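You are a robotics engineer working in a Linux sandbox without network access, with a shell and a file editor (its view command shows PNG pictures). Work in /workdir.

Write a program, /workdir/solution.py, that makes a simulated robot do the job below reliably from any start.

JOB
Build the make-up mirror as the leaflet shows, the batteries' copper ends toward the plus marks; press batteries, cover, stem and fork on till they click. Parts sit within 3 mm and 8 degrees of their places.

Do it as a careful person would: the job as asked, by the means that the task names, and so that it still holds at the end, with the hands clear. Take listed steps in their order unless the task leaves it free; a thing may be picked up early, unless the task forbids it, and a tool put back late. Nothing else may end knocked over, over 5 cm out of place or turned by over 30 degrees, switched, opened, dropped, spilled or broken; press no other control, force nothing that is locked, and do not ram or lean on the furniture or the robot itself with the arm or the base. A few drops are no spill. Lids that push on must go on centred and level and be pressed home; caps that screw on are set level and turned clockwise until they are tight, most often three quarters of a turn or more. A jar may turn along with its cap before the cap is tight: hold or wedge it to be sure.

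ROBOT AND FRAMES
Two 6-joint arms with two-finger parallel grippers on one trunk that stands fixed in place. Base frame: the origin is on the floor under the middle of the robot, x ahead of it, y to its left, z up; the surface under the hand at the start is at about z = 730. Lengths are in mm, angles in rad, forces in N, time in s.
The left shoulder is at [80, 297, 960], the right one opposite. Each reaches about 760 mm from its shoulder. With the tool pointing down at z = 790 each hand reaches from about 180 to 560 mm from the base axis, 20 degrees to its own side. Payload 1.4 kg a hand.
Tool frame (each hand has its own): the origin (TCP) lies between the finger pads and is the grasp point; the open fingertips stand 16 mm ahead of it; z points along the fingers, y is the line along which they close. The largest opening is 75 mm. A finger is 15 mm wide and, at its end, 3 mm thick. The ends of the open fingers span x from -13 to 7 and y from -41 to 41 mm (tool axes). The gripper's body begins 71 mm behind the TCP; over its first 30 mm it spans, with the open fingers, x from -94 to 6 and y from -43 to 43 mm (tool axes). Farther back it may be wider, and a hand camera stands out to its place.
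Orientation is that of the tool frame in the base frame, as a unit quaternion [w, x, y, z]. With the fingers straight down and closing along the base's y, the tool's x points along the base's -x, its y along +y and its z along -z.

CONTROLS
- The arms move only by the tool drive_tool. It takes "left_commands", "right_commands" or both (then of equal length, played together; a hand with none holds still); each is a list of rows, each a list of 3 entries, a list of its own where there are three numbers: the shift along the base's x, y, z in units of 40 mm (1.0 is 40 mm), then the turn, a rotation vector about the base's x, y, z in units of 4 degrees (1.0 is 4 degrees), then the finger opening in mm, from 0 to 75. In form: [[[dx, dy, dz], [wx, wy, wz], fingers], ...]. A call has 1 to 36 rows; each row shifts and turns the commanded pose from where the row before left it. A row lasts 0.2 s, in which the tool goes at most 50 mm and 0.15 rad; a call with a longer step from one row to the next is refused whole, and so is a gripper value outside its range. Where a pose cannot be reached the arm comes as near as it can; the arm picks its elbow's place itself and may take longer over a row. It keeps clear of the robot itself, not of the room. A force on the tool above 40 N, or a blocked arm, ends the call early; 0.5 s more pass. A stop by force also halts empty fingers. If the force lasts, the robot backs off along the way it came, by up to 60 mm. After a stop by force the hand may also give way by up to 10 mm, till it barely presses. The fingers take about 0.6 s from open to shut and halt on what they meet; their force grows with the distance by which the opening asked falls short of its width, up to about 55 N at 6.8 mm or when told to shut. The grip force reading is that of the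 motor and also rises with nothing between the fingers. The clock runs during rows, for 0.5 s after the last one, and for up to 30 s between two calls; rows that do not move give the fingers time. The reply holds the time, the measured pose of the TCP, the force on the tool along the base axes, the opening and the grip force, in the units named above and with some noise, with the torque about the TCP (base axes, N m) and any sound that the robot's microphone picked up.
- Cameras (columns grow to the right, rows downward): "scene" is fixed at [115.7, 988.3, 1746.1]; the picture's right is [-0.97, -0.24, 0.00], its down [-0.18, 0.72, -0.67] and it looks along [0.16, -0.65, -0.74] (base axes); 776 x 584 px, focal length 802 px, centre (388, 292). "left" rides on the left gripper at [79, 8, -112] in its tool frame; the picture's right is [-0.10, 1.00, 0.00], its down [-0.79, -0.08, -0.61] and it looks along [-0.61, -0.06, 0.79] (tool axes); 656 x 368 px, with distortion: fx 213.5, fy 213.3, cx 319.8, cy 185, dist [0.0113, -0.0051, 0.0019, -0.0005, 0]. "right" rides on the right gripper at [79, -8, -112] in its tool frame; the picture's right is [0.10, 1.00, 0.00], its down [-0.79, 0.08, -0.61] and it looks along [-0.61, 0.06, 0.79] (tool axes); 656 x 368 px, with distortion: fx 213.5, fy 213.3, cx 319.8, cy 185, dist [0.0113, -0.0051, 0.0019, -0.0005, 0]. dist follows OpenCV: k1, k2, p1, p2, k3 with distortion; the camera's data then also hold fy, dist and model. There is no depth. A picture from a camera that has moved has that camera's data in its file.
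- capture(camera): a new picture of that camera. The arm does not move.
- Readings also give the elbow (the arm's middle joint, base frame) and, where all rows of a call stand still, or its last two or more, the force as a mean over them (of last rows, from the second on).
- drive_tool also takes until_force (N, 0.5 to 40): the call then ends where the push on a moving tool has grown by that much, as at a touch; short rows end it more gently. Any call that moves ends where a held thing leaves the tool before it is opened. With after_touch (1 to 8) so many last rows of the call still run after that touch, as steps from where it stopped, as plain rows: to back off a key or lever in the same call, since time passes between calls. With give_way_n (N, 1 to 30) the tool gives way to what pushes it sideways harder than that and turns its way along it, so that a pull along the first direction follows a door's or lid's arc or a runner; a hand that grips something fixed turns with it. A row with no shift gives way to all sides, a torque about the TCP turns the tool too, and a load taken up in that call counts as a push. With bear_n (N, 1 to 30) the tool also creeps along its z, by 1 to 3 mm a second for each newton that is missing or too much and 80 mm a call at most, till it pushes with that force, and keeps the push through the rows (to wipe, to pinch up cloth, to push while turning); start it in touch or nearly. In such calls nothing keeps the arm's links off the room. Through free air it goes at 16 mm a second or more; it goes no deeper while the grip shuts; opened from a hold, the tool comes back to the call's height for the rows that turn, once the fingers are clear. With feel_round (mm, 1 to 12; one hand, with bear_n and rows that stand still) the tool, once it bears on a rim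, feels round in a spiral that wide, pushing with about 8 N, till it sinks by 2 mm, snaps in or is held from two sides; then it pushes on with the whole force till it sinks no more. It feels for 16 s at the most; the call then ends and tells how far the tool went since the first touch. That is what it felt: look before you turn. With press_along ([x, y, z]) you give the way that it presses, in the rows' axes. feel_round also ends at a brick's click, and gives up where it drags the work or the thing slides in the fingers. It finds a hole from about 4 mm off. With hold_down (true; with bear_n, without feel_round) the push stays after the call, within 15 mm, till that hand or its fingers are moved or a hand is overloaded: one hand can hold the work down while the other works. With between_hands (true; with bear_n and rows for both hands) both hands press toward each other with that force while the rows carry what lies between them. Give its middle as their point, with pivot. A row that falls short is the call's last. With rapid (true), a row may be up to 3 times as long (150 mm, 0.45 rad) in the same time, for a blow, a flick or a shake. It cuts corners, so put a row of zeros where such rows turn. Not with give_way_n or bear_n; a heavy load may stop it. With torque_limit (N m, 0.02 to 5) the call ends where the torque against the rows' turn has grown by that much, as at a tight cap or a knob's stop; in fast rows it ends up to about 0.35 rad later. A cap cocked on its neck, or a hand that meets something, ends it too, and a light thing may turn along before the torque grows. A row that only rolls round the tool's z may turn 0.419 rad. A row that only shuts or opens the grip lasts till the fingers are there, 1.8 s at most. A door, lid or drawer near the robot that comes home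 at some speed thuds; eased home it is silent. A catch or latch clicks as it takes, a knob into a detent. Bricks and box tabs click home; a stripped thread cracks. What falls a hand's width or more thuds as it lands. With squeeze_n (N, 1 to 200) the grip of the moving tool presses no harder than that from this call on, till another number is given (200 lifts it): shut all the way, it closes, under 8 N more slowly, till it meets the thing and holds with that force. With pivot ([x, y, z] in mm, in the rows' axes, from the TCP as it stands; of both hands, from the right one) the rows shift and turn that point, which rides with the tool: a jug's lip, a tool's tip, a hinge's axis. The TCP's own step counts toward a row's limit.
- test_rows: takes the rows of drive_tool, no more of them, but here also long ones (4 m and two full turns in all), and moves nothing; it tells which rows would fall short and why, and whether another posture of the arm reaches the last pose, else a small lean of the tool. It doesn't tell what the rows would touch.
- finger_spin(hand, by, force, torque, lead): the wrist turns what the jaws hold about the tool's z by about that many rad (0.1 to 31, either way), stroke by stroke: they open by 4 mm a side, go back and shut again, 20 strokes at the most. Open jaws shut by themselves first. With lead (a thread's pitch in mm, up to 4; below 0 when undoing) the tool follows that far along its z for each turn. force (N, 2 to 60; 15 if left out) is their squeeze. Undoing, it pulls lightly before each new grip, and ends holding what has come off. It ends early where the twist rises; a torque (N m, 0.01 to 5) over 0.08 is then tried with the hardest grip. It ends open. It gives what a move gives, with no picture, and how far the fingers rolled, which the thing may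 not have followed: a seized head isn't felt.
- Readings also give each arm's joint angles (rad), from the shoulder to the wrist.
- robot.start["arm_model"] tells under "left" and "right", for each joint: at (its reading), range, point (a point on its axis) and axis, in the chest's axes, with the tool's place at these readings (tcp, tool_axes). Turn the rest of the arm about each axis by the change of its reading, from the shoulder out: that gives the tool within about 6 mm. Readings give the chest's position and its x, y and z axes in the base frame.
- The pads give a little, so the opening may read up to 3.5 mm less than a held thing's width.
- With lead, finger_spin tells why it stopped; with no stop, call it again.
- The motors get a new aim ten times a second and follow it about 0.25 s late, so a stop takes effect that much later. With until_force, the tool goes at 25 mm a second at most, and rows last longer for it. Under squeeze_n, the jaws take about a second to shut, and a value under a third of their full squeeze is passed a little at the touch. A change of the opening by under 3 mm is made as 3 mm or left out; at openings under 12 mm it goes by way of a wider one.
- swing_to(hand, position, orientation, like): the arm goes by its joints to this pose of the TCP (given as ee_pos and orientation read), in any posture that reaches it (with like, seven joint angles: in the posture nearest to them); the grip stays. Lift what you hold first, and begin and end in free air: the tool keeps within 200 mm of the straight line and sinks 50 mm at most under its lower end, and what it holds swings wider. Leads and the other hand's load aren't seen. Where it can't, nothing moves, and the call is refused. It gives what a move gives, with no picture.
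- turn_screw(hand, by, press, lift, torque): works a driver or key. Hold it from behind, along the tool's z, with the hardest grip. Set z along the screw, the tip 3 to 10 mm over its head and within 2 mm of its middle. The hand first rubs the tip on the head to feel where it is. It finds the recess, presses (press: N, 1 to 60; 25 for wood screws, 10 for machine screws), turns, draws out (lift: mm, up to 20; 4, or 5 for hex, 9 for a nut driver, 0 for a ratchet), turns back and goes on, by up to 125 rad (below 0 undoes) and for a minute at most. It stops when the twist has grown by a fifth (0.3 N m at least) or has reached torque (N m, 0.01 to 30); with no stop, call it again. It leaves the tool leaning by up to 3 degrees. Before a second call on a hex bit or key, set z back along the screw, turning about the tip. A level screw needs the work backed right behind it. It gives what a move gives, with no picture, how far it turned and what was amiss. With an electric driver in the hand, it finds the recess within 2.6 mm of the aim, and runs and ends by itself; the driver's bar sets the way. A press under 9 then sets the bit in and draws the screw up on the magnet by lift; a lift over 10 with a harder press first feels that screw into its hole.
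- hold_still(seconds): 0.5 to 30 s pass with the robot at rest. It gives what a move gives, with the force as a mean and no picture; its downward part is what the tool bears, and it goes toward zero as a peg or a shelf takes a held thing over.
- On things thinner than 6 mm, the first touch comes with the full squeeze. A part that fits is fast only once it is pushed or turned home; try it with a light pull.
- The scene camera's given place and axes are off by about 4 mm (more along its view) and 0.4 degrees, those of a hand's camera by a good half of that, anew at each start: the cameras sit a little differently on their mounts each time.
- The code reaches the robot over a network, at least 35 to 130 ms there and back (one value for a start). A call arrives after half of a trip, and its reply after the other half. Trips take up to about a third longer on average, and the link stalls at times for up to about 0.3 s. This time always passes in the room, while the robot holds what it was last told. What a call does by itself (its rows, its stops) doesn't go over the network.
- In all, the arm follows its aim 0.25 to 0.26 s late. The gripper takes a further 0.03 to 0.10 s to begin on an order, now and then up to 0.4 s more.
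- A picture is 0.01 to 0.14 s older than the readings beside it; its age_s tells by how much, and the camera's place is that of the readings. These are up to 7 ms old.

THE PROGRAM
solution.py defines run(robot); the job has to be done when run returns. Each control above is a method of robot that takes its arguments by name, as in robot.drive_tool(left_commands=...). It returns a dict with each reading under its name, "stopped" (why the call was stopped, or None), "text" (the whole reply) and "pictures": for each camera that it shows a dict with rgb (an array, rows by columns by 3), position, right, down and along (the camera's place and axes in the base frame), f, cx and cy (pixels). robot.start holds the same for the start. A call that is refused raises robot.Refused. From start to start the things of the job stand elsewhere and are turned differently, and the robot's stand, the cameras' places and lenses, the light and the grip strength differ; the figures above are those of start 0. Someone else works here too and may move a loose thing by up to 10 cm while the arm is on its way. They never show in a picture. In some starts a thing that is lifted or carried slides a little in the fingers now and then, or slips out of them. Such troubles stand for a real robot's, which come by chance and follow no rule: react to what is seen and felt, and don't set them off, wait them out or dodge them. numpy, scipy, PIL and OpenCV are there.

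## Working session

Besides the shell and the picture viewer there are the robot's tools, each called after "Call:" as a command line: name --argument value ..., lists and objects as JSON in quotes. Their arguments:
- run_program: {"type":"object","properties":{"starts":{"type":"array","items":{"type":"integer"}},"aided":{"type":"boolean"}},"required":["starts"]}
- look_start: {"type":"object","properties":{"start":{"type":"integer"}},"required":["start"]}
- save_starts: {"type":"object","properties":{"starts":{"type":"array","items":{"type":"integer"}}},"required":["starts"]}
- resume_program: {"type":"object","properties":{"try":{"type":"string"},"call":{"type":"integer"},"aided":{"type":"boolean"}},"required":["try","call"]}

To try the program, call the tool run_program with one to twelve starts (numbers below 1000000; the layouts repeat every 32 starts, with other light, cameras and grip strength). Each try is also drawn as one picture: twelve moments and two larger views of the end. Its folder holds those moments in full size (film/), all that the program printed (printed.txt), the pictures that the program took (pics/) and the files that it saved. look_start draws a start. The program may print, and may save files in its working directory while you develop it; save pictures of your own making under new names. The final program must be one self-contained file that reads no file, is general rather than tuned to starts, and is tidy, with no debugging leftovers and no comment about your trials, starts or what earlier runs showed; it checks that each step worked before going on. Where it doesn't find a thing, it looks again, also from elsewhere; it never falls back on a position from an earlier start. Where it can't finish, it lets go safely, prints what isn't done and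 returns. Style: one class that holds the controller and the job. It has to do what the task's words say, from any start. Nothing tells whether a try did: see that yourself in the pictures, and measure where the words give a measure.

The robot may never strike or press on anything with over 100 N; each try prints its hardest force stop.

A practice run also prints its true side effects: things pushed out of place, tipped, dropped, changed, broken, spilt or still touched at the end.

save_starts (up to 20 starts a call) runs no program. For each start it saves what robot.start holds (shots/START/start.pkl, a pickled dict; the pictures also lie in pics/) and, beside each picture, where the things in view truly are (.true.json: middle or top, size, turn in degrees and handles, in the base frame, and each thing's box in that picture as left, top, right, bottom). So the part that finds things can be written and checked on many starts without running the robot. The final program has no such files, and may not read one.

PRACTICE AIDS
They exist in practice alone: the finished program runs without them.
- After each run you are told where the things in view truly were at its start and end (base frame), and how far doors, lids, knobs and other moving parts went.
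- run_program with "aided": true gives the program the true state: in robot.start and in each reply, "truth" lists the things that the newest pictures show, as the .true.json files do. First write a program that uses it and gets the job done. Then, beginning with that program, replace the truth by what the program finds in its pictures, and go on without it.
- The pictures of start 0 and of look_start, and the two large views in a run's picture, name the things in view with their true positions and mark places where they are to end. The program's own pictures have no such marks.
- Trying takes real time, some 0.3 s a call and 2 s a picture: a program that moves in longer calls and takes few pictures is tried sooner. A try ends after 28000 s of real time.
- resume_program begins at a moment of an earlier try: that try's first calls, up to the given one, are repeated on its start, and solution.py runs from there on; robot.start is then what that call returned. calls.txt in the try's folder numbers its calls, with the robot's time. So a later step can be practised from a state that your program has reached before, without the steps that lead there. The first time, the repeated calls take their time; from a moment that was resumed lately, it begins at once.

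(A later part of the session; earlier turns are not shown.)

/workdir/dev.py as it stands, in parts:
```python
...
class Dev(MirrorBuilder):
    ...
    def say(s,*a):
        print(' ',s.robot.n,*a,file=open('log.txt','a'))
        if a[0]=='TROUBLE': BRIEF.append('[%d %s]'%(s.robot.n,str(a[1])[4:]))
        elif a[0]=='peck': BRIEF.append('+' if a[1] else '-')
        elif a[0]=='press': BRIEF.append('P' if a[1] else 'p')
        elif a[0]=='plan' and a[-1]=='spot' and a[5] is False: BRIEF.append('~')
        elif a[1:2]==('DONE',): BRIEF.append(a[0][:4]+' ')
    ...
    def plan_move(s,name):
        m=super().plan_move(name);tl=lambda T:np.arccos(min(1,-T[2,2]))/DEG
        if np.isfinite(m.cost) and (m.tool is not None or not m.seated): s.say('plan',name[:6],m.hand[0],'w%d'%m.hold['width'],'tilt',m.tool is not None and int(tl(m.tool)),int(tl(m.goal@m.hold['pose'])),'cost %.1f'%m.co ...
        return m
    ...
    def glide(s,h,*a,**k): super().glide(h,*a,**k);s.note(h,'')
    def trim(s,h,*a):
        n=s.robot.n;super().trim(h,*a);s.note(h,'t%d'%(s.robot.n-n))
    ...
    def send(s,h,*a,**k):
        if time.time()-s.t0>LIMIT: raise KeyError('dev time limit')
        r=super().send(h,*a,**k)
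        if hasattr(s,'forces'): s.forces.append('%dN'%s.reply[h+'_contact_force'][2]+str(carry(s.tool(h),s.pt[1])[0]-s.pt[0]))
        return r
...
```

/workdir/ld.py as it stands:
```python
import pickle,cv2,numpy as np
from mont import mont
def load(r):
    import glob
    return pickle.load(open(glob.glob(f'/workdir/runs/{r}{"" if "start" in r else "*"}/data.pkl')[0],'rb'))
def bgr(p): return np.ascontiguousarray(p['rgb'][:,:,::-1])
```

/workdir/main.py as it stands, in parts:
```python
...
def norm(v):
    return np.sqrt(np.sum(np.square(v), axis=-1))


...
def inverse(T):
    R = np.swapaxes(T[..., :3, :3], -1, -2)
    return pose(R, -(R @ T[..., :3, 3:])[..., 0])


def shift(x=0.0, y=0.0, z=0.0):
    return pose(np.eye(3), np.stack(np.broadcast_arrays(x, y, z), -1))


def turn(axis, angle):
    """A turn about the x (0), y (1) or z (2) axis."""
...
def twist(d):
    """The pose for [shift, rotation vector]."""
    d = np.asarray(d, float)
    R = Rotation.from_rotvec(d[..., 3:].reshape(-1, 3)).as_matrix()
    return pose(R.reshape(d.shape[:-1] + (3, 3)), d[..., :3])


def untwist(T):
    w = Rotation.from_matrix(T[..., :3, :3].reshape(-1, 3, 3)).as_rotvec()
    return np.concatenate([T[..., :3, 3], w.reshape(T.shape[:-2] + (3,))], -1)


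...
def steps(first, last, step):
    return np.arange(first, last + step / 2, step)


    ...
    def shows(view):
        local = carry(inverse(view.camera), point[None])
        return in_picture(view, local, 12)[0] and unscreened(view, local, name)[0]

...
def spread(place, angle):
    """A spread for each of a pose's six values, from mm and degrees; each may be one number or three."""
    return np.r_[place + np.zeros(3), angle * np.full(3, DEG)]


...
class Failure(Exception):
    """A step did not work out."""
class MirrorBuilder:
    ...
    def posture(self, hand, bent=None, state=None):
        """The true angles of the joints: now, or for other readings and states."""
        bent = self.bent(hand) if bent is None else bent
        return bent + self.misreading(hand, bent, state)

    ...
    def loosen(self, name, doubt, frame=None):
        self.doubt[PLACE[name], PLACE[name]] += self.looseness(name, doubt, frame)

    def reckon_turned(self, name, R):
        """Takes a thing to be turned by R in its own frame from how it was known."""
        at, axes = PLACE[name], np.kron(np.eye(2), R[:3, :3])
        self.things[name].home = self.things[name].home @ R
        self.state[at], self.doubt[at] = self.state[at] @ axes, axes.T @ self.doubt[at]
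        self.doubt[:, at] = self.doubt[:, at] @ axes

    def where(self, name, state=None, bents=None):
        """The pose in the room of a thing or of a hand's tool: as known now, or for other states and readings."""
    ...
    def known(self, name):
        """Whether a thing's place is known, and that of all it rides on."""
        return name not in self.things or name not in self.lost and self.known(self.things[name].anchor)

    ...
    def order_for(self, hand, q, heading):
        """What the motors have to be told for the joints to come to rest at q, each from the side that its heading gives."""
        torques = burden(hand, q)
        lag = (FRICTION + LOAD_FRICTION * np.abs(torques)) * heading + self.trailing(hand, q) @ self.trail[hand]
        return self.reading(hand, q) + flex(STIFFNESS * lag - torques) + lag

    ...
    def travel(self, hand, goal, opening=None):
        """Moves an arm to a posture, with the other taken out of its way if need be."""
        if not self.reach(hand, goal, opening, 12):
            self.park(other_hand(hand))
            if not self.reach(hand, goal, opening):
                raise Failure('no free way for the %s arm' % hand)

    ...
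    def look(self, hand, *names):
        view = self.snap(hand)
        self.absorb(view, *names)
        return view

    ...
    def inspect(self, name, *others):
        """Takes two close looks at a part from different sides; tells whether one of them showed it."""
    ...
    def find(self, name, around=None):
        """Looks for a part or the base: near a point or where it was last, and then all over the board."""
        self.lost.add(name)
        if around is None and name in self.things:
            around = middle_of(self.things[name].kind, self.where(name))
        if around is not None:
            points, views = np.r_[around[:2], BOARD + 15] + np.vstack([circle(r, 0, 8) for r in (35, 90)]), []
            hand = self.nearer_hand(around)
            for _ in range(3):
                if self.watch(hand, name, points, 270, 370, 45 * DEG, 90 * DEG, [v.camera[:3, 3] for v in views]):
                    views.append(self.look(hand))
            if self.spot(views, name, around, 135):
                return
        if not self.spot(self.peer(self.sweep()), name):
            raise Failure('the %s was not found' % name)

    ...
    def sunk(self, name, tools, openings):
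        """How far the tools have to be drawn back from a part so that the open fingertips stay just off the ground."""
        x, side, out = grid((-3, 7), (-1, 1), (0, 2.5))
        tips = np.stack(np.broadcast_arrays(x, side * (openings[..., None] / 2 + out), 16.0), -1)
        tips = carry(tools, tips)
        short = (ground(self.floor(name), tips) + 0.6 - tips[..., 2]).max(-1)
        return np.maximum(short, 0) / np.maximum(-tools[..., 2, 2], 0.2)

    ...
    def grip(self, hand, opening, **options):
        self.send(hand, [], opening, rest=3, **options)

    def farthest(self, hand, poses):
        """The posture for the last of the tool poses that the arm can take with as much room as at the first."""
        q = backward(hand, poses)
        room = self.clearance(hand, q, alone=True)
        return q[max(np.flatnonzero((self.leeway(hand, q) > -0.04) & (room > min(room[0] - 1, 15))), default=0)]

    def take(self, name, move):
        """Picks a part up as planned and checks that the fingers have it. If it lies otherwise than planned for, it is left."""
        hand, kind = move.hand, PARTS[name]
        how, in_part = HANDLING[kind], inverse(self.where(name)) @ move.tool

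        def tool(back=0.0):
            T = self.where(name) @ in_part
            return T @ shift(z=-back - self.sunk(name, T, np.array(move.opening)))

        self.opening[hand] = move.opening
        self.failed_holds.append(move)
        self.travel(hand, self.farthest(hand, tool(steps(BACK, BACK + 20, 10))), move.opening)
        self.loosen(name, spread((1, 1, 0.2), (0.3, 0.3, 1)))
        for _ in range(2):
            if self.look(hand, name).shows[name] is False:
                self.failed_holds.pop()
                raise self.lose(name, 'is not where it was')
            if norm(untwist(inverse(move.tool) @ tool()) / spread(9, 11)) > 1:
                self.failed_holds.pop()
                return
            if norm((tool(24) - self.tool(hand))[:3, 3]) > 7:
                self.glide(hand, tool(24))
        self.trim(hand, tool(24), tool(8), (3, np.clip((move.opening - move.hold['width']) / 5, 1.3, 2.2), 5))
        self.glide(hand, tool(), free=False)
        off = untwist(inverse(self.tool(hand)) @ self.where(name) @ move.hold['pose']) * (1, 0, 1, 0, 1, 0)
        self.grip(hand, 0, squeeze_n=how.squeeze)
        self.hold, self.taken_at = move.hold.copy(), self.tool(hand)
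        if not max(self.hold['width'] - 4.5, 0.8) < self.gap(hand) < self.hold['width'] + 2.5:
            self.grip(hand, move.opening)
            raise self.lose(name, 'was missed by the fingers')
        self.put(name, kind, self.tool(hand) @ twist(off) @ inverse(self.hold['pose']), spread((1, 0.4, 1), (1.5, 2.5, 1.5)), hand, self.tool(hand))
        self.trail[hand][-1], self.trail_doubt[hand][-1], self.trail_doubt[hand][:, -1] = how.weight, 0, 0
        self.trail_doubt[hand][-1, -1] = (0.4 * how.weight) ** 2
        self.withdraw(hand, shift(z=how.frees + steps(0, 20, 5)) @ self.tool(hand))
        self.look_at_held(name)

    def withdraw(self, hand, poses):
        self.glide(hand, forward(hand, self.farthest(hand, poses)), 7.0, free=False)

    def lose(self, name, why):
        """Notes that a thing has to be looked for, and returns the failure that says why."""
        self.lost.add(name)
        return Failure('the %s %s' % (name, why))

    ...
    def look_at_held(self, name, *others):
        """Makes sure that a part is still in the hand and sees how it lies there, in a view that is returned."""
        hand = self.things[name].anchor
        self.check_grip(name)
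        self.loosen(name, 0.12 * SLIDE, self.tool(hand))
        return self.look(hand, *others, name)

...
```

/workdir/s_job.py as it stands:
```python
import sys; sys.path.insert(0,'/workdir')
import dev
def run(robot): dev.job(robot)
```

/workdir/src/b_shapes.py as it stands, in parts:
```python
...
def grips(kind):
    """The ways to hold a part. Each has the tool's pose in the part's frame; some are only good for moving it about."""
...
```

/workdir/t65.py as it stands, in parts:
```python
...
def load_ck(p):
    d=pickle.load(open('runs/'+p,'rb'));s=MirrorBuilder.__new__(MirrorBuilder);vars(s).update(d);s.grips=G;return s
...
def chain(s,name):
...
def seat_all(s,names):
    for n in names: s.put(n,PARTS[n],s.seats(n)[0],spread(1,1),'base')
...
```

```bash
cd /workdir && cat src/c_vision.py; cat t65.py
```

```text
# ---------------------------------------------------------------- pictures
# A view holds a picture, its lens, the camera's pose in the room and, as screens, the shapes that block its sight.

def ramp(x, zero, one):
    return np.clip((x - zero) / (one - zero), 0, 1)


def material_maps(image):
    """How much each pixel looks like each material."""
    r, g, b = np.moveaxis(image, -1, 0)
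    total = r + g + b
    warm, green = (r - b) / (total + 0.1), (g - (r + b) / 2) / (total + 0.1)
    yellow = cv2.GaussianBlur(np.log((g + 0.03) ** 2 / ((r + 0.03) * (b + 0.03))), (0, 0), 0.6)
    floor = (np.abs(warm) > 0.08) & (total > 0.8)
    if floor.sum() > 2000:
        light, yellow = total / np.percentile(total[floor], 60), yellow - np.median((yellow + 0.06 * (warm < 0))[floor])
    else:
        light, yellow = total / 2, yellow - 0.13
    blue = ramp(warm, -0.02, -0.09) * ramp(green, 0.08, 0.04)
    wood = ramp(warm, 0.07, 0.13) * ramp(green, -0.025, -0.005)
    maps = {BLUE: blue, PINK: (1 - blue) * (1 - wood) * ramp(total, 0.45, 0.9),
            WHITE: ramp(np.abs(warm - 0.012), 0.085, 0.045) * ramp(light, 0.4, 0.7) * ramp(green, 0.06, 0.03),
            BRASS: ramp(warm, 0.02, 0.08) * (0.25 + 0.75 * ramp(yellow, 0.03, 0.14)), GREEN: ramp(green, 0.05, 0.11) * ramp(warm, 0.1, 0.03),
            COPPER: ramp(warm, 0.05, 0.15) * np.maximum(ramp(green, 0.005, -0.02), 0.6 * ramp(light, 0.8, 0.55))}
    return {material: m.astype(np.float32) for material, m in maps.items()}


def develop(picture):
    image = cv2.GaussianBlur(np.asarray(picture['rgb'], np.float32) / 255, (0, 0), 0.6)
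    return dict(image=image, maps=material_maps(image), dist=picture['dist'],
                focal=np.array([picture['f'], picture['fy']]), centre=np.array([picture['cx'], picture['cy']]) - 0.5)


def project(view, points):
    """Pixels of points that are given in the camera's frame."""
    x, y = np.moveaxis(points[..., :2] / np.maximum(points[..., 2:], 1e-3), -1, 0)
    k1, k2, p1, p2, k3 = view.dist
    r = np.minimum(x * x + y * y, 4.0)
    gain = 1 + r * (k1 + r * (k2 + r * k3))
    bent = np.stack([x * gain + 2 * p1 * x * y + p2 * (r + 2 * x * x), y * gain + p1 * (r + 2 * y * y) + 2 * p2 * x * y], -1)
    return bent * view.focal + view.centre


def in_picture(view, points, border=3):
    pixels = project(view, points)
    return (points[..., 2] > 20) & ((pixels > border) & (pixels < np.array(view.image.shape[1::-1]) - 1 - border)).all(-1)


def sample(image, pixels):
    pixels = pixels.astype(np.float32)
    return cv2.remap(image, pixels[..., 0], pixels[..., 1], cv2.INTER_LINEAR, borderMode=cv2.BORDER_REPLICATE)


def unscreened(view, points, but=None, more=0.0):
    """Which points, given in the camera's frame, no screen of the view hides; that named by but is left out."""
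    centres = carry(inverse(view.camera), view.balls[:, :3])
    ahead = unit(points) @ centres.T
    along = np.clip(ahead, 0, norm(points)[:, None])
    free = (along * (along - 2 * ahead) + norm(centres) ** 2 > view.balls[:, 3] ** 2).all(1)
    for name, shape, T, grow in view.screens:
        if name != but and free.any():
            grow += more
            back = inverse(T) @ view.camera
            local = carry(back, points[free])
            ends = (np.array([shape.low - grow, shape.high + grow])[:, None] - local) / (back[:3, 3] - local + 1e-9)
            near = np.maximum(ends.min(0).max(1), 0) < np.minimum(ends.max(0).min(1), 1)
            free[np.flatnonzero(free)[near]] = ~screened(shape, local[near], back[:3, 3], grow)
    return free


def visible_bits(view, name, shape, M):
    """The bits of edge that show when the shape has the pose M in the camera's frame, about one for every two pixels."""
    eye = inverse(M)[:3, 3]
    bits = shape.bits
    rays = unit(eye - bits[:, :3])
    a, b = (rays * bits[:, 6:9]).sum(1), (rays * bits[:, 9:12]).sum(1)
    bend = (bits[:, 6:9] * bits[:, 9:12]).sum(1)
    rim = a * b < 0
    i = np.flatnonzero(rim | (((bend < 0.85) | (bend > 0.99999)) & (a > 0) & (b > 0)))
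    i = i[in_picture(view, carry(M, bits[i, :3]))]
    points = carry(M, bits[i, :3])
    pixels = project(view, points)
    along = (project(view, points + 0.1 * bits[i, 3:6] @ M[:3, :3].T) - pixels) * 10
    run = np.cumsum(np.minimum(norm(along) * bits[i, 13], 6))
    keep = np.flatnonzero(np.diff(run // 2, prepend=0) > 0)
    length = np.diff(run[keep], prepend=0)
    free = ~screened(shape, bits[i[keep], :3], eye, -0.25)
    free[free] = unscreened(view, points[keep[free]], name)
    keep, i = keep[free], i[keep[free]]
    across = unit(along[keep])[:, ::-1] * (1, -1)
    normal = unit(np.abs(b[i])[:, None] * bits[i, 6:9] + np.abs(a[i])[:, None] * bits[i, 9:12])
    outward = project(view, points[keep] + 0.1 * normal @ M[:3, :3].T) - pixels[keep]
    across *= np.where((across * outward).sum(1) < 0, -1, 1)[:, None]
    return Record(local=bits[i, :3], points=points[keep], pixels=pixels[keep], across=across, rim=rim[i],
                  material=bits[i, 12].astype(int), length=length[free])


def edge_evidence(view, seen, offsets):
    """For each bit and each offset across it: the colour step there, and how well it fits the bit, from 0 to 1."""
    pitch = offsets[1] - offsets[0]
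    near, far = max(1, round(1 / pitch)), max(1, round(2.5 / pitch))
    wide = offsets[0] + pitch * np.arange(-far, len(offsets) + far)
    pixels = seen.pixels[:, None] + wide[:, None] * seen.across[:, None]
    beside = seen.across[:, None, ::-1] * (1, -1)
    colours = sum(sample(view.image, pixels + k * beside) for k in (-1, 0, 1)) / 3

    def rise(profile, span):
        return profile[:, far + span:len(wide) - far + span] - profile[:, far - span:len(wide) - far - span]

    step = norm(rise(colours, near))
    strength = 1 - np.exp(-np.maximum(step - 0.02, 0) / 0.15)
    fit = 0.45 * strength
    for material, likeness in view.maps.items():
        mine = seen.rim & (seen.material == material)
        if mine.any():
            fit[mine] = strength[mine] * np.maximum(0.35 - 0.65 * rise(sample(likeness, pixels[mine]), far), 0)
    return step, fit


def gather(terms, D, reach, pitch):
    """Stacks the evidence of all terms about the pose D, with how each bit moves across itself as D is twisted."""
    offsets = steps(-reach, reach, pitch)
    rows = []
    for view, name, shape, before, after in terms:
        seen = visible_bits(view, name, shape, before @ D @ after)
        if len(seen.local):
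            pull = np.stack([((project(view, seen.points + 0.1 * axis) - seen.pixels) * seen.across).sum(1) * 10
                             for axis in (before @ D)[:3, :3].T], 1)
            rows.append((np.c_[pull, np.cross(carry(after, seen.local), pull)], np.minimum(seen.length, 3) / 3, seen.rim,
                         *edge_evidence(view, seen, offsets)))
    if not rows:
        return None
    J, weight, rim, step, fit = (np.concatenate(column) for column in zip(*rows))
    return Record(J=J, weight=weight, rim=rim, step=step, fit=fit, offsets=offsets)


def search(found, prior, gone, random):
    """The twist that best lays the bits on the evidence, found by breeding random tries."""
    pick = random.permutation(len(found.J))[:350]
    J, weight = found.J[pick], found.weight[pick] * min(1.0, 60 / found.weight[pick].sum())
    pitch, reach = found.offsets[1] - found.offsets[0], found.offsets[-1]
    moved = (J.T * weight) @ J / weight.sum()
    best = np.zeros((1, 6))
    for spread, brood, keep in ((0.4, 1200, 40), (0.2, 20, 30), (0.1, 20, 16), (0.05, 25, 8), (0.025, 30, 1)):
        blur = max(0.4 * spread * reach / pitch, 0.6)
        table = cv2.GaussianBlur(cv2.dilate(found.fit[pick], np.ones((1, int(blur) * 2 + 1))), (0, 1), blur)
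        table = np.pad(table, ((0, 0), (1, 1)), constant_values=table.mean()) * weight[:, None]
        root = np.linalg.cholesky(np.linalg.inv(3 * moved / (spread * reach) ** 2 + prior * (0.4 / spread)))
        tries = np.vstack([best, np.repeat(best, brood, 0) + random.normal(size=(len(best) * brood, 6)) @ root.T])
        columns = np.clip(np.rint((tries @ J.T + reach) / pitch).astype(int) + 1, 0, table.shape[1] - 1)
        score = table[np.arange(len(J)), columns].sum(1) - 0.5 * (((tries + gone) @ prior) * (tries + gone)).sum(1)
        best = tries[np.argsort(-score)[:keep]]
    return best[0]


def polish(found, prior, gone):
    """The twist that draws the bits onto their nearest fitting colour steps, and the information that these give.
    Blur makes a whole outline look a little too wide or too narrow, which is fitted as a seventh value."""
    a, b, c = found.step[:, :-2], found.step[:, 1:-1], found.step[:, 2:]
    peak = (b >= a) & (b > c)
    reach, pitch = found.offsets[-1], found.offsets[1] - found.offsets[0]
    at = np.where(peak, found.offsets[1:-1] + pitch * 0.5 * (a - c) / np.minimum(a - 2 * b + c, -1e-6), 0)
    merit = peak * found.fit[:, 1:-1]
    choice = np.arange(len(at)), (merit * np.exp(-(at / reach) ** 2 * 1.5)).argmax(1)
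    at, d, J, prior = at[choice], np.zeros(7), np.c_[found.J, found.rim], np.pad(prior, (0, 1))
    for scale in (reach / 2, reach / 4, 0.5, 0.5):
        weight = found.weight * merit[choice] / (1 + ((at - J @ d) / scale) ** 2)
        information = (J.T * weight) @ J + np.diag([0] * 6 + [0.3 ** -2])
        d = np.linalg.solve(information + prior, J.T @ (weight * at) - prior[:, :6] @ gone)
    hits = merit[choice] * np.exp(-0.5 * ((at - J @ d) / 0.7) ** 2)
    return d[:6], (information - np.outer(information[6], information[6]) / information[6, 6])[:6, :6], hits


def register(terms, spread, random):
    """Fits one pose D to the pictures, given that it lies about so far (6 values or a covariance) from none.

    A term (view, name, shape, before, after) says that the shape shows at before @ D @ after in the view's camera.
    The result's score is the mean fit of the outline, from 0 to 1, its support the count of bits that were seen,
    and its merit the evidence for it less what its unlikeliness costs."""
    cover = np.diag(np.square(spread)) if np.ndim(spread) == 1 else spread
    prior, D = np.linalg.inv(cover), np.eye(4)
    nothing = Record(pose=D, score=0.0, support=0.0, merit=-99.0, information=np.zeros((6, 6)))
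    found = gather(terms, D, 1, 1)
    if found is None:
        return nothing
    reach = np.clip(2.8 * np.sqrt(np.percentile(((found.J @ cover) * found.J).sum(1), 80)), 4, 60)
    while reach >= 4 and found is not None:
        D = D @ twist(search(gather(terms, D, round(reach), 1.0), prior, untwist(D), random))
        found, reach = gather(terms, D, 1, 1), reach / 3
    for reach in (3, 2, 2):
        found = gather(terms, D, reach, 0.5)
        if found is None:
            return nothing
        d, information, hits = polish(found, prior, untwist(D))
        D = D @ twist(d)
    evidence, support = hits @ found.weight, found.weight.sum()
    return Record(pose=D, score=evidence / (found.weight @ np.where(found.rim, 1, 0.45)), support=support, information=information,
                  merit=evidence * min(1, 60 / support) - 0.5 * untwist(D) @ prior @ untwist(D))


def stem_roll(view, M):
    """How far the square ends show the stem to be turned about its axis from the pose M, and how much that betters their fit."""
    rolls, merits = steps(-44, 44, 2) * DEG, []
    for roll in rolls:
        seen, merit = visible_bits(view, 'stem', STEM_SQUARES, M @ turn(2, roll)), 0.0
        for sign in (1, -1) if len(seen.local) else ():
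            merit += sign * edge_evidence(view, seen, steps(-1, 1, 0.5))[1].mean(1) @ np.minimum(seen.length, 4)
            seen.across = seen.across[:, ::-1] * (1, -1)
        merits.append(merit)
    return rolls[np.argmax(merits)], max(merits) - merits[np.argmin(np.abs(rolls))]


# ---------------------------------------------------------------- finding things

def relief(things):
    """A map of the heights of the table and of all that is low in the given shapes and poses, one pixel to the mm."""
    heights = np.full((2 * MAP, 2 * MAP), TABLE, np.float32)
    solids = [carry(T, s.corners) for shape, T in things for s in shape.solids]
    for corners in sorted(solids, key=lambda c: c[:, 2].max()):
        top = corners[:, 2].max()
        if top < BOARD + 50:
            cv2.fillConvexPoly(heights, cv2.convexHull(np.rint(corners[:, :2] + MAP).astype(np.int32)), top + (top > BOARD + 1))
    return heights


def ground(heights, points):
    """The heights of a relief under the points."""
    pixels = np.clip(np.rint(points[..., :2] + MAP), 0, 2 * MAP - 1).astype(int)
    return heights[pixels[..., 1], pixels[..., 0]]


def settled(heights, kind, T):
    """The pose in which a thing comes to rest on a relief when it is let down from the pose T."""
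    middle = middle_of(kind, T)
    for reach in (0.4, 0.12, 0.03):
        tilts = shift(*middle) @ twist(np.c_[np.zeros((81, 3)), np.transpose(grid(*[np.linspace(-reach, reach, 9)] * 2)), np.zeros(81)])
        tries = tilts @ shift(*-middle) @ T
        points = carry(tries, SHAPES[kind].bits[::2, :3])
        lifts = (ground(heights, points) - points[..., 2]).max(1)
        best = np.argmin(lifts + 2 * norm(untwist(tilts)[:, 3:]))
        T, middle = shift(z=lifts[best]) @ tries[best], middle + (0, 0, lifts[best])
    return T


def plan(views, points, materials, but=None):
    """For each material, how much the points (rows by columns) look like it on the whole; and how many views show them."""
    sums, count = np.zeros((len(materials),) + points.shape[:2], np.float32), np.zeros(points.shape[:2], np.float32)
    for view in views:
        local = carry(inverse(view.camera), points)
        free = in_picture(view, local)
        free[free] = unscreened(view, local[free], but, 3.0)
        pixels, weight = project(view, local), free * np.minimum(1, (380 / norm(local)) ** 2)
        sums += weight * np.array([sample(view.maps[m], pixels) for m in materials])
        count += weight
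    return sums / np.maximum(count, 0.3), count


def stamp(polygons, pitch, size, grow=0):
    """A picture of convex polygons, grown by so much, about its middle."""
    picture = np.zeros((8 * size + 4, 8 * size + 4), np.uint8)
    for corners in polygons:
        hull = cv2.convexHull(np.rint(corners[:, :2] * 4 / pitch + 4 * size + 1.5).astype(np.int32))
        cv2.fillConvexPoly(picture, hull, 1)
        cv2.polylines(picture, [hull], True, 1, 1 + round(8 * grow / pitch))
    return cv2.resize(picture.astype(np.float32), (2 * size + 1, 2 * size + 1), interpolation=cv2.INTER_AREA)


def likely_places(views, solids, period, frame, points, allowed, count, but=None, rim=(5, 15)):
    """Poses on the level of a frame, with their scores, at which the footprint of solids best fits the views' colours."""
    xs, ys, pitch = points[0, :, 0], points[:, 0, 1], points[0, 1, 0] - points[0, 0, 0]
    materials = sorted({s.material for s in solids} & set(views[0].maps))
    likeness, seen = plan(views, carry(frame, points), materials, but)
    seen = np.minimum(seen / 0.3, 1)
    size, angles = int((max(norm(s.corners[:, :2]).max() for s in solids) + rim[1]) / pitch) + 1, np.arange(0, period, 6) * DEG
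    scores = np.zeros((len(angles), len(ys), len(xs)))
    for k, angle in enumerate(angles):
        for material, layer in zip(materials, likeness):
            polygons = [carry(turn(2, angle), s.corners) for s in solids if s.material == material]
            inside, around = stamp(polygons, pitch, size), stamp(polygons, pitch, size, rim[1]) - stamp(polygons, pitch, size, rim[0])
            for sign, kernel in ((1, inside), (-1, around)):
                total, share = (cv2.filter2D(m, -1, kernel / kernel.sum(), borderType=cv2.BORDER_CONSTANT) for m in (layer, seen))
                scores[k] += sign * allowed * total / np.maximum(share, 0.6) / len(materials)
    places = []
    for _ in range(count):
        k, row, column = np.unravel_index(scores.argmax(), scores.shape)
        places.append((scores[k, row, column], frame @ shift(xs[column], ys[row]) @ turn(2, angles[k])))
        apart = np.abs((angles - angles[k] + period * DEG / 2) % (period * DEG) - period * DEG / 2)
        scores[(apart < 45 * DEG)[:, None, None] & (np.hypot(xs[None] - xs[column], ys[:, None] - ys[row]) < 30)] = -1
    return places


def best_views(views, name, point, count):
    """Those of the views that show the point best, from different sides."""
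    def shows(view):
        local = carry(inverse(view.camera), point[None])
        return in_picture(view, local, 12)[0] and unscreened(view, local, name)[0]

    left, chosen = [v for v in views if shows(v)], []
    while left and len(chosen) < count:
        rays, taken = ([v.camera[:3, 3] - point for v in group] for group in (left, chosen))
        alike = [max([unit(r) @ unit(t) for t in taken] + [0]) for r in rays]
        chosen.append(left.pop(np.argmin(norm(np.array(rays)) * (1 + np.array(alike) ** 8))))
    return chosen


def fit_thing(views, name, kind, T, spread, random):
    """Fits a thing that stands near the pose T; the spread is that of its middle, along and about the room's axes."""
    middle = shift(*middle_of(kind, T))
    fit = register([(v, name, SHAPES[kind], inverse(v.camera) @ middle, inverse(middle) @ T) for v in views], spread, random)
    fit.pose = middle @ fit.pose @ inverse(middle) @ T
    return fit


def level(xs, ys):
    return np.stack(np.broadcast_arrays(xs[None], ys[:, None], 0.0), -1)


def seek(views, board, heights, name, kind, random, around=None, reach=0, known=(), count=4):
    """Fits of a thing that lies on a relief: at the known poses, and within reach of a point or else on and near the board."""
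    if around is None:
        points = level(steps(-480, 480, 4), steps(TABLE_EDGE, 330, 4))
        allowed = norm(np.maximum(np.abs(points[..., :2]) - (330, 150), 0)) < 125
    else:
        x, y, _ = carry(inverse(board), around[None])[0]
        wide = reach + norm(SHAPES[kind].high - SHAPES[kind].low) / 2 + 15
        points = level(steps(x - wide, x + wide, 2.5), steps(max(y - wide, TABLE_EDGE), y + wide, 2.5))
        allowed = norm(points[..., :2] - (x, y)) < reach
    floor = cv2.GaussianBlur(ground(heights, carry(board, points)), (0, 0), 4) - BOARD
    places, fits = [], []
    for rest, period in RESTS[kind]:
        solids = placed(rest, SHAPES[kind]).solids
        height = max(s.corners[:, 2].max() for s in solids) / 2
        solids = [s for s in solids if s.corners[:, 2].min() < height < s.corners[:, 2].max()]
        points[..., 2] = floor + height
        places += [(likeness, place @ rest) for likeness, place in likely_places(views, solids, period, board, points, allowed, count, name)]
    most = max(likeness for likeness, _ in places)
    places = [(likeness, settled(heights, kind, T)) for likeness, T in places if likeness > max(0.12, 0.6 * most)]
    for likeness, T in places + [(most, T) for T in known]:
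        fits.append(fit_thing(best_views(views, name, middle_of(kind, T), 4), name, kind, T, np.r_[4, 4, 2.5, np.array([5, 5, 6]) * DEG], random))
        fits[-1].merit = fits[-1].score * min(1, fits[-1].support / 60) + 0.3 * likeness
    return fits


def find_board(views):
    points = level(steps(0, 900, 8), steps(-700, 700, 8))
    place = likely_places(views, SHAPES['board'].solids, 180, shift(z=BOARD), points, 1, 1, rim=(5, 50))[0][1]
    return place @ turn(2, PI if place[1, 0] > 0 else 0)


def find_leaflet(views, board, random):
    """The leaflet leans back from its lower edge, which shows as the near side of a white patch on the table."""
    points = level(steps(-450, 450, 5), steps(120, 420, 5)) + (0, 0, TABLE - BOARD)
    white = plan(views, carry(board, points), [WHITE], 'leaflet')[0][0]
    sheet, before = [oblong(210, (-96, -76), 0)], [oblong(240, (-120, -98), 0), oblong((-240, -215), (-98, -76), 0), oblong((215, 240), (-98, -76), 0)]
    angles = steps(-36, 36, 1.5) * DEG
    kernels = [[stamp([carry(turn(2, a), p + (0, 96, 0)) for p in polygons], 5, 52) for polygons in (sheet, before)] for a in angles]
    scores = np.array([cv2.filter2D(white, -1, a / a.sum() - b / b.sum(), borderType=cv2.BORDER_CONSTANT) for a, b in kernels])
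    k, row, column = np.unravel_index(scores.argmax(), scores.shape)
    T = board @ shift(*points[row, column]) @ turn(2, angles[k]) @ shift(0, 96)
    return fit_thing(best_views(views, 'leaflet', carry(T, np.array([[0, -60, 70]]))[0], 6), 'leaflet', 'leaflet', T,
                     np.r_[6, 10, 0.5, np.array([0.1, 0.1, 2]) * DEG], random).pose
from dv import *
import sys
G={k:grips(k) for k in ALIKE}
def load_ck(p):
    d=pickle.load(open('runs/'+p,'rb'));s=MirrorBuilder.__new__(MirrorBuilder);vars(s).update(d);s.grips=G;return s
tl=lambda T:np.arccos(min(1,-T[2,2]))/DEG
def chain(s,name):
    o=name[:4]+':'
    for k in range(3):
        m=s.plan_move(name)
        if np.isinf(m.cost): o+='FAIL';m=Record(goal=s.seats(name)[len(s.seats(name))//2],seated=True)
        else: o+='%s%d/%d(%.1f)'%(m.hand[0].upper(),tl(m.tool),tl(m.goal@m.hold['pose']),m.cost)+(' slant %d'%(norm(untwist(inverse(s.where(name)@m.hold['pose'])@m.tool)[3:])/DEG) if name=='mirror' else '')
        s.put(name,PARTS[name],m.goal,spread(1,1),'base')
        if m.seated: break
    return o
def seat_all(s,names):
    for n in names: s.put(n,PARTS[n],s.seats(n)[0],spread(1,1),'base')
if __name__=='__main__':
    SLANTS['mirror']=(steps(-24,24,4),steps(-12,12,6))
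    s=load_ck('031_start52/ck_40.pkl');print('bare',chain(s,'stem'))
    for run in('52','44','58'):
      for k in(0,2,3,4):
        s=load_ck('031_start%s/ck_40.pkl'%run);seat_all(s,list(PARTS)[:4]);s.things['board'].home=s.things['board'].home@shift(3*k,-9*k)@turn(2,-2*k*DEG)
        print(run,k,[chain(s,n) for n in('stem','fork','mirror')],flush=True)
```

View /workdir/start0/pics/000_scene.png

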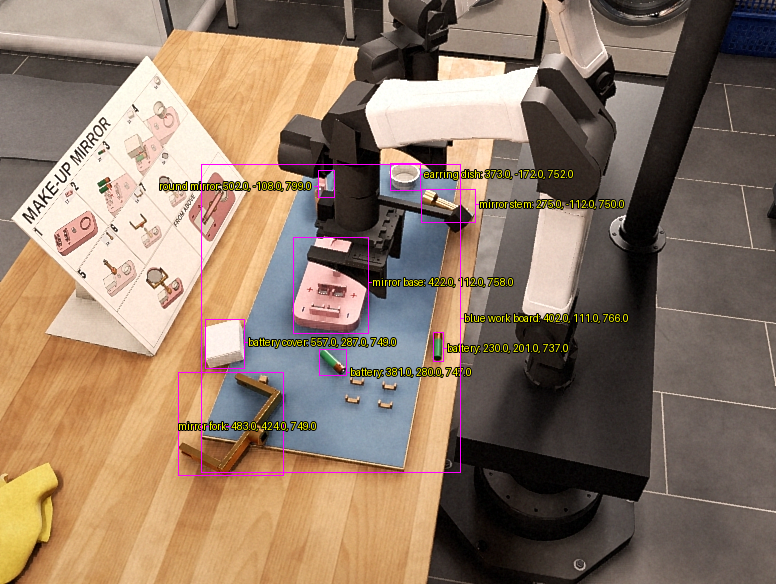

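```bash
cd /workdir && cat t12.py; cat dv.py; cat ed | head -30; cat solution.py; ls runs | tail -30; du -sh runs; df -h /workdir
```

```text
from dv import *
import sys,time
G={k:grips(k) for k in ALIKE}
for n in map(int,sys.argv[1:]):
    s=pickle.load(open(f'cache/s{n}.pkl','rb'));s.grips=G;out=[];t=time.time()
    for name in PARTS:
        o=name[:4]+':'
        for k in range(3):
            m=s.plan_move(name) if name in s.things else Record(cost=np.inf)
            if np.isinf(m.cost): o+='FAIL';m=Record(goal=s.seats(name)[len(s.seats(name))//2],seated=True)
            else:
                tl=lambda T:np.arccos(min(1,-T[2,2]))/DEG
                o+='%s%d/%d(%.1f)'%(m.hand[0].upper(),tl(m.tool),tl(m.goal@m.hold['pose']),m.cost)
            s.put(name,PARTS[name],m.goal,spread(1,1),'base')
            if m.seated: break
        out.append(o)
    print(n,'x%d'%s.where('base')[0,3],' '.join(out),'%.0fs'%(time.time()-t),s.lost or '',flush=True)
from main import *
from ld import *
import json
def make_view(p,camera): return Record(camera=camera,screens=[],balls=np.zeros((0,4)),**develop(p))
def given(p):
    U,_,V=np.linalg.svd(np.array([p['right'],p['down'],p['along']]).T); return pose(U@V,p['position'])
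def truth(s):
    T={}
    for c in ('scene','left','right'):
        for t in json.load(open(f'/workdir/shots/{s%32}/pics/000_{c}.true.json'))['things']: T[(t['name'],tuple(t['centre']))]=t
    return list(T.values())
def draw(view,items,k=2,crop=None,at=None):
    im=cv2.resize((view.image[:,:,::-1]*255).astype(np.uint8),None,fx=k,fy=k,interpolation=cv2.INTER_CUBIC);c=None
    for name,shape,T,col in items:
        s=visible_bits(view,name,shape,inverse(view.camera)@T);u=(s.pixels+.5)*k-.5
        if c is None and len(u): c=(u.min(0)+u.max(0))/2
        for x,y in u: cv2.circle(im,(int(x*16),int(y*16)),11,col,-1,cv2.LINE_AA,4)
    if at is not None: c=project(view,carry(inverse(view.camera),np.array([at],float)))[0]*k
    if crop:
        if c is None: c=np.array(im.shape[1::-1])/2
        c=np.clip(c,np.array(crop)/2,np.array(im.shape[1::-1])-np.array(crop)/2)
        im=cv2.getRectSubPix(im,crop,(float(round(c[0])),float(round(c[1]))))
    return np.ascontiguousarray(im[::-1,::-1])
def save(ims,cols,scale=1,labels=None,name='a'): cv2.imwrite(f'/workdir/v/{name}.png',mont(ims,cols,scale,labels))
np.set_printoptions(suppress=True,precision=2,linewidth=170)
import glob
class Fake:
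    def __init__(s,d): s.start=d['start'];s.d=d
    def capture(s,camera):
        v=[v for v in s.d['views'] if v['hand']==camera][0];return dict(pictures={camera:v['picture']})
def replay(n,verbose=False):
    """the survey of an old run, through the present code"""
    d=load(glob.glob(f'/workdir/runs/01[456]_start{32+n%32}')[0].split('/')[-1]);s=MirrorBuilder(Fake(d));s.mount=d['mount'];s.robot=None;views=[]
    for x in d['views']:
        v=make_view(x['picture'],None);h=x['hand'];o=other_hand(h);v.hand=h;v.gaps=x['gaps'];v.scores={};v.picture=x['picture']
        v.bents={h:x['bent'],o:x['other']-d['state'][ZERO[o]]};views.append(v)
    s.aim(*views[:2]);s.put('parts','unseen parts',np.eye(4));s.peer=list
    s.put('board','board',find_board(views[:2]),spread((25,25,0),(0,0,6)))
    for v in views[:2]: s.absorb(v)
    board=s.where('board')
    s.put('base','base',board@shift(0,20),spread((1.5,1.5,0),(0,0,.5)),'board');s.put('fittings','fittings',board,anchor='board')
    s.put('rack','rack',board@shift(225,85),anchor='board');s.put('mirror','mirror',board@shift(225,85,59),spread(1,1.5),'board')
    for v in views[2:]: s.absorb(v)
    return s,views
def alltruth(s,views):
    T={}
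    for v in views:
        for t in v.truth or []:
            key=[k for k in T if k[0]==t['name'] and (t['name']!='battery' or norm(np.array(k[1])-t['centre'])<25)]
            T[key[0] if key else (t['name'],tuple(t['centre']))]=t
    return list(T.values())
def cam_of(view): return view.camera
def revive(d,x):
    """a logged view, aimed as it was after the look"""
    v=Record(**x);p=x['picture']
    if isinstance(p['rgb'],bytes): p=dict(p,rgb=cv2.imdecode(np.frombuffer(p['rgb'],np.uint8),1))
    vars(v).update(develop(p))
    if hasattr(v,'cam'):
        v.camera=v.cam;v.screens=[(n,finger_shape(v.gaps[n]) if n in HANDS else SHAPES[v.after[n][0]],T,g) for n,T,g in v.scr]
    else: v.screens=[];v.after={};v.names=()
    return v
def builder(d,x=None):
    s=MirrorBuilder.__new__(MirrorBuilder);vars(s).update(copy.deepcopy(d['memory']))
    if x:
        s.state,s.doubt,s.things=copy.deepcopy(x['before']);s.reply=x['reply'];s.last_seen_at=dict(x['bents'])
    return s
import copy

def from_pics(run,count=16):
    """the survey of a run, rebuilt from its pictures alone"""
    fs=[f for f in sorted(glob.glob(f'/workdir/runs/{run}/pics/*.png')) if '/000_' not in f][:count+2];P=[]
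    for f in fs: p=json.load(open(f[:-4]+'.json'));p=p.get('camera',p) if isinstance(p.get('camera'),dict) else p;p['rgb']=cv2.imread(f)[...,::-1];p['hand']=f.split('_')[-1][:-4];P.append(p)
    s=MirrorBuilder(Fake(dict(start=pickle.load(open('/workdir/shots/0/start.pkl','rb')),views=[dict(hand=p['hand'],picture=p) for p in P])));s.robot=None
    s.mount=pickle.load(open('/workdir/cache/k_030_start56.pkl','rb'))['mount'];views=[]
    for p in P[2:]:
        v=make_view(p,None);h=v.hand=p['hand'];o=other_hand(h);v.gaps={h:0,o:0};v.scores={};q=backward(h,given(p)@inverse(s.mount[h]))
        v.bents={h:q+flex(burden(h,q)),o:HIGH+(.75 if o=='left' else -.75,0,0,0,0,0)};views.append(v)
    s.aim(*views[:2]);s.put('parts','unseen parts',np.eye(4));s.peer=list;s.put('board','board',find_board(views[:2]),spread((25,25,0),(0,0,6)))
    for v in views[:2]: s.absorb(v)
    board=s.where('board')
    s.put('base','base',board@shift(0,20),spread((1.5,1.5,0),(0,0,.5)),'board');s.put('fittings','fittings',board,anchor='board')
    s.put('rack','rack',board@shift(225,85),anchor='board');s.put('mirror','mirror',board@shift(225,85,59),spread(1,1.5),'board')
    for v in views[2:]: s.absorb(v)
    return s,views
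#!/usr/bin/env python
"""stdin: '@@ file', then '<<<<' old '====' new '>>>>' or '[[[[ from ... upto' new ']]]]' (upto END = to the end)"""
import sys,re,os
out={}
for m in re.finditer(r'^@@ (\S+)$|^<<<<\n(.*?)\n====\n(.*?)\n?>>>>$|^\[\[\[\[ ([^\n]*?) \.\.\. ([^\n]*)\n(.*?)^\]\]\]\]$',sys.stdin.read(),re.S|re.M):
    if m[1]: p='/workdir/src/'+m[1]+'.py' if '.' not in m[1] else '/workdir/'+m[1];out.setdefault(p,open(p).read());continue
    s=out[p];a=m[2] or m[4]
    if s.count(a)!=1: print('SKIPPED',s.count(a),a[:80]);continue
    if m[2]: out[p]=s.replace(a,m[3])
    else:
        i=s.rfind('\n',0,s.index(a))+1;j=len(s) if m[5]=='END' else s.rfind('\n',0,s.index(m[5],s.index(a)+1))+1;out[p]=s[:i]+m[6]+s[j:]
for p,s in out.items(): open(p,'w').write(s)
os.system('/workdir/build.sh')
import sys;sys.path.insert(0,'/workdir')
from dev import *
class P(Dev):
    def send(s,h,*a,**k):
        r=super().send(h,*a,**k)
        if getattr(s,'tell',0): print(s.robot.n,s.tool(h)[:3,3],s.gap(h),s.reply[h+'_contact_force'],[t['centre'] for t in s.reply.get('truth',[]) if t['name']=='round mirror'])
        return r
def run(robot):
    s=P(robot,ck(robot))
    try:
        HANDLING['mirror'].squeeze=7
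        SLANTS['mirror']=(steps(-24,24,3),steps(-6,6,6))
        h,name='right','mirror';T=s.where(name)
        p=s.picks(h,name,T,s.grips[name],True);k=np.argmin(p.holds['cost'])
        print(len(p.holds),p.holds['cost'][k],untwist(inverse(T@p.holds['pose'][k])@p.tools[k])/spread(1,1),backward(h,p.tools[k])/DEG,p.holds['pose'][k][:3,3])
        m=Record(hand=h,hold=p.holds[k],tool=p.tools[k],opening=p.openings[k]);m.hold['width']+=2.5;s.tell=1
        s.take(name,m)
        for _ in range(2): s.glide(h,shift(-5,0,15)@s.tool(h),free=False)
    except Exception: traceback.print_exc()
    s.dump()

022_start39
022_start44
023_start34
024_start34
025_start32
025_start33
025_start35
025_start37
026_start32
026_start33
027_start33
027_start35
028_start32
028_start35
028_start36
028_start37
029_start70
029_start72
029_start73
029_start74
029_start76
029_start90
030_start44
030_start56
030_start57
031_start44
031_start52
031_start58
032_start44
033_start52
1.8G	runs
Filesystem      Size  Used Avail Use% Mounted on
/dev/vda        252G  3.4G   78G   5% /
```

```bash
cd /workdir && cp -r src old/src_033 && ./ed <<'EOF'
@@ g_hand
[[[[     def take(self, name, move): ...     def withdraw(self, hand, poses):
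    def grasp(self, name, move):
        """Shuts the fingers on a part as planned; tells whether they did. If it lies otherwise than planned for, it is left."""
        hand, in_part = move.hand, inverse(self.where(name)) @ move.tool

        def tool(back=0.0):
            T = self.where(name) @ in_part
            return T @ shift(z=-back - self.sunk(name, T, np.array(move.opening)))

        self.opening[hand] = move.opening
        self.failed_holds.append(move)
        self.travel(hand, self.farthest(hand, tool(steps(BACK, BACK + 20, 10))), move.opening)
        self.loosen(name, spread((1, 1, 0.2), (0.3, 0.3, 1)))
        for _ in range(2):
            if self.look(hand, name).shows[name] is False:
                self.failed_holds.pop()
                raise self.lose(name, 'is not where it was')
            if norm(untwist(inverse(move.tool) @ tool()) / spread(9, 11)) > 1:
                self.failed_holds.pop()
                return False
            if norm((tool(24) - self.tool(hand))[:3, 3]) > 7:
                self.glide(hand, tool(24))
        self.trim(hand, tool(24), tool(8), (3, np.clip((move.opening - move.hold['width']) / 5, 1.3, 2.2), 5))
        self.glide(hand, tool(), free=False)
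        self.grip(hand, 0, squeeze_n=HANDLING[PARTS[name]].squeeze)
        return True

    def take(self, name, move):
        """Picks a part up as planned and checks that the fingers have it."""
        hand, kind, how = move.hand, PARTS[name], HANDLING[PARTS[name]]
        if not self.grasp(name, move):
            return
        self.hold, self.taken_at = move.hold.copy(), self.tool(hand)
        if not max(self.hold['width'] - 4.5, 0.8) < self.gap(hand) < self.hold['width'] + 2.5:
            self.grip(hand, move.opening)
            raise self.lose(name, 'was missed by the fingers')
        off = untwist(inverse(self.tool(hand)) @ self.where(name) @ move.hold['pose']) * (1, 0, 1, 0, 1, 0)
        self.put(name, kind, self.tool(hand) @ twist(off) @ inverse(self.hold['pose']), spread((1, 0.4, 1), (1.5, 2.5, 1.5)), hand, self.tool(hand))
        self.trail[hand][-1], self.trail_doubt[hand][-1], self.trail_doubt[hand][:, -1] = how.weight, 0, 0
        self.trail_doubt[hand][-1, -1] = (0.4 * how.weight) ** 2
        self.withdraw(hand, shift(z=how.frees + steps(0, 20, 5)) @ self.tool(hand))
        self.look_at_held(name)

    def draw_board(self, swing):
        """Swings the board's end toward the robot by the mirror in its rack, bit by bit, watching how far its middle goes."""
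        pick = self.picks('right', 'mirror', self.where('mirror'), self.grips['mirror'], (steps(-32, 32, 4), (-6, 0, 6)))
        if not len(pick.holds):
            raise Failure('the mirror is out of reach')
        hand, k, start = pick.hand, np.argmin(pick.holds['cost']), self.where('board')
        if not self.grasp('mirror', Record(hand=hand, hold=pick.holds[k], tool=pick.tools[k], opening=pick.openings[k])):
            return
        on_board, self.board_drawn = inverse(start) @ self.tool(hand), True
        for ahead in steps(1, swing + 4, 1):
            before = self.tool(hand)
            self.glide(hand, start @ swung(ahead) @ on_board, free=False)
            went = norm((self.tool(hand) - before)[:2, 3]) / norm((swung(1) @ RACK - RACK)[:2, 3])
            self.reckon_moved('board', swung(went))
            self.loosen('board', went * spread((2, 2, 0), (0, 0, 0.5)))
            self.look(hand)
            gone = untwist(inverse(start) @ self.where('board'))
            if gone[5] < -swing * DEG or norm(gone[:2]) > MOST_DRAWN:
                break
        self.send(hand, [self.order_for(hand, self.posture(hand), 0)])
        self.grip(hand, pick.openings[k])
        self.withdraw(hand, self.tool(hand) @ shift(z=-steps(25, BACK, 10)))
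        self.loosen('board', spread((2, 2, 0), (0, 0, 0.5)))
        self.inspect('mirror')

]]]]
@@ d_motion
<<<<
    def reckon_turned(self, name, R):
        """Takes a thing to be turned by R in its own frame from how it was known."""
====
    def reckon_moved(self, name, R):
        """Takes a thing to be turned, or shifted a little, by R in its own frame from how it was known."""
>>>>
<<<<
        self.heard_click, self.finishing_tries = False, 0
====
        self.heard_click, self.finishing_tries, self.board_drawn = False, 0, False
>>>>
@@ e_look
<<<<
            self.reckon_turned(name, turn(2, roll
====
            self.reckon_moved(name, turn(2, roll
>>>>
@@ f_plan
<<<<
            self.reckon_turned(name, turn(0, -np
====
            self.reckon_moved(name, turn(0, -np
>>>>
<<<<
    def picks(self, hand, name, T, holds, askew=False):
====
    def picks(self, hand, name, T, holds, slants=None):
>>>>
<<<<
        If askew, the fingers may also come at it aslant, so that it turns to them as they shut."""
====
        With slants, the fingers may also come at it aslant, so that it turns to them as they shut."""
>>>>
<<<<
        slants = (*SLANTS[kind], (0, 2.5)) if askew else ((0,),) * 3
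====
        slants = (*slants, (0, 2.5)) if slants else ((0,),) * 3
>>>>
<<<<
        for askew in (False, True):
====
        for slants in (None, SLANTS[kind]):
>>>>
<<<<
self.grips[kind], askew) for h in HANDS]
====
self.grips[kind], slants) for h in HANDS]
>>>>
<<<<
            if best.cost < 6:
                break
        return best
====
            if best.cost < 6:
                break
        return best

    def best_swing(self, cost):
        """By how many degrees the board's end is best swung nearer, if fitting the mirror would cost so much as it lies."""
        home, costs = self.things['board'].home, {0: cost}
        for swing in (3, 5, 7, 8):
            self.things['board'].home = home @ swung(swing)
            costs[swing] = self.plan_move('mirror').cost + 2.5 + 0.1 * swing
        self.things['board'].home = home
        return min(costs, key=costs.get)
>>>>
@@ b_shapes
<<<<
def tipped(kind, T):
====
def swung(degrees):
    """How the board moves when it is drawn by the rack: it swings about the point across from that."""
    return inverse(RACK) @ turn(2, -degrees * DEG) @ RACK


def tipped(kind, T):
>>>>
<<<<
DETOUR = 1.5
====
DETOUR = 1.5
MOST_DRAWN = 32.0
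>>>>
@@ h_job
<<<<
        move = self.plan_move(name)
====
        move = self.plan_move(name)
        if name == 'mirror' and move.cost > 5 and not in_hand and not self.board_drawn:
            swing = self.best_swing(move.cost)
            if swing:
                return self.draw_board(swing)
>>>>
<<<<
            if len(troubles) > 11:
====
            if len(troubles) > 11 or sum('not found' in trouble for trouble in troubles) > 2:
>>>>
<<<<
        except (Failure, self.robot.Refused) as trouble:
            print(
====
        except Exception as trouble:
            print(
>>>>
EOF
cat > t66.py <<'EOF'
from t65 import *
import time
for run in('52','44','58'):
    s=load_ck('031_start%s/ck_40.pkl'%run);seat_all(s,list(PARTS)[:6]);t=time.time()
    c=s.plan_move('mirror').cost;sw=s.best_swing(c);print(run,c,sw,time.time()-t)
    s.things['board'].home=s.things['board'].home@swung(sw);print(chain(s,'mirror'))
EOF
export OMP_NUM_THREADS=1 OPENBLAS_NUM_THREADS=1; python t66.py
```

```text
52 inf 8 3.8223936557769775
mirr:R41/39(2.7) slant 12
44 37.18319626056316 5 2.5380449295043945
mirr:R41/40(2.4) slant 12
58 5.887873036230283 0 3.3910038471221924
mirr:R70/70(5.9) slant 12
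```

```bash
cd /workdir && ./ed <<'EOF'
@@ h_job
<<<<
        if name == 'mirror' and move.cost > 5 and not in_hand and not self.board_drawn:
====
        in_rack = not in_hand and norm((self.where(name) - self.where('board') @ RACKED)[:3, 3]) < 8
        if in_rack and move.cost > 5 and not self.board_drawn:
>>>>
@@ b_shapes
<<<<
RACK = shift(225, 85)  # on the board
====
RACK, RACKED = shift(225, 85), shift(225, 85, 59)  # the rack and the mirror in it, on the board
>>>>
@@ e_look
<<<<
'mirror', board @ RACK @ shift(z=59), spread
====
'mirror', board @ RACKED, spread
>>>>
<<<<
[board @ RACK @ shift(z=59)]
====
[board @ RACKED]
>>>>
@@ dev.py
<<<<
    def second_eye(s,name):
====
    def draw_board(s,swing):
        T=s.where('board');super().draw_board(swing);s.say('drawn',swing,untwist(inverse(T)@s.where('board'))/spread(1,1));BRIEF.append('D')
    def second_eye(s,name):
>>>>
EOF
cp s_job.py solution.py
```

```text
(no output)
```

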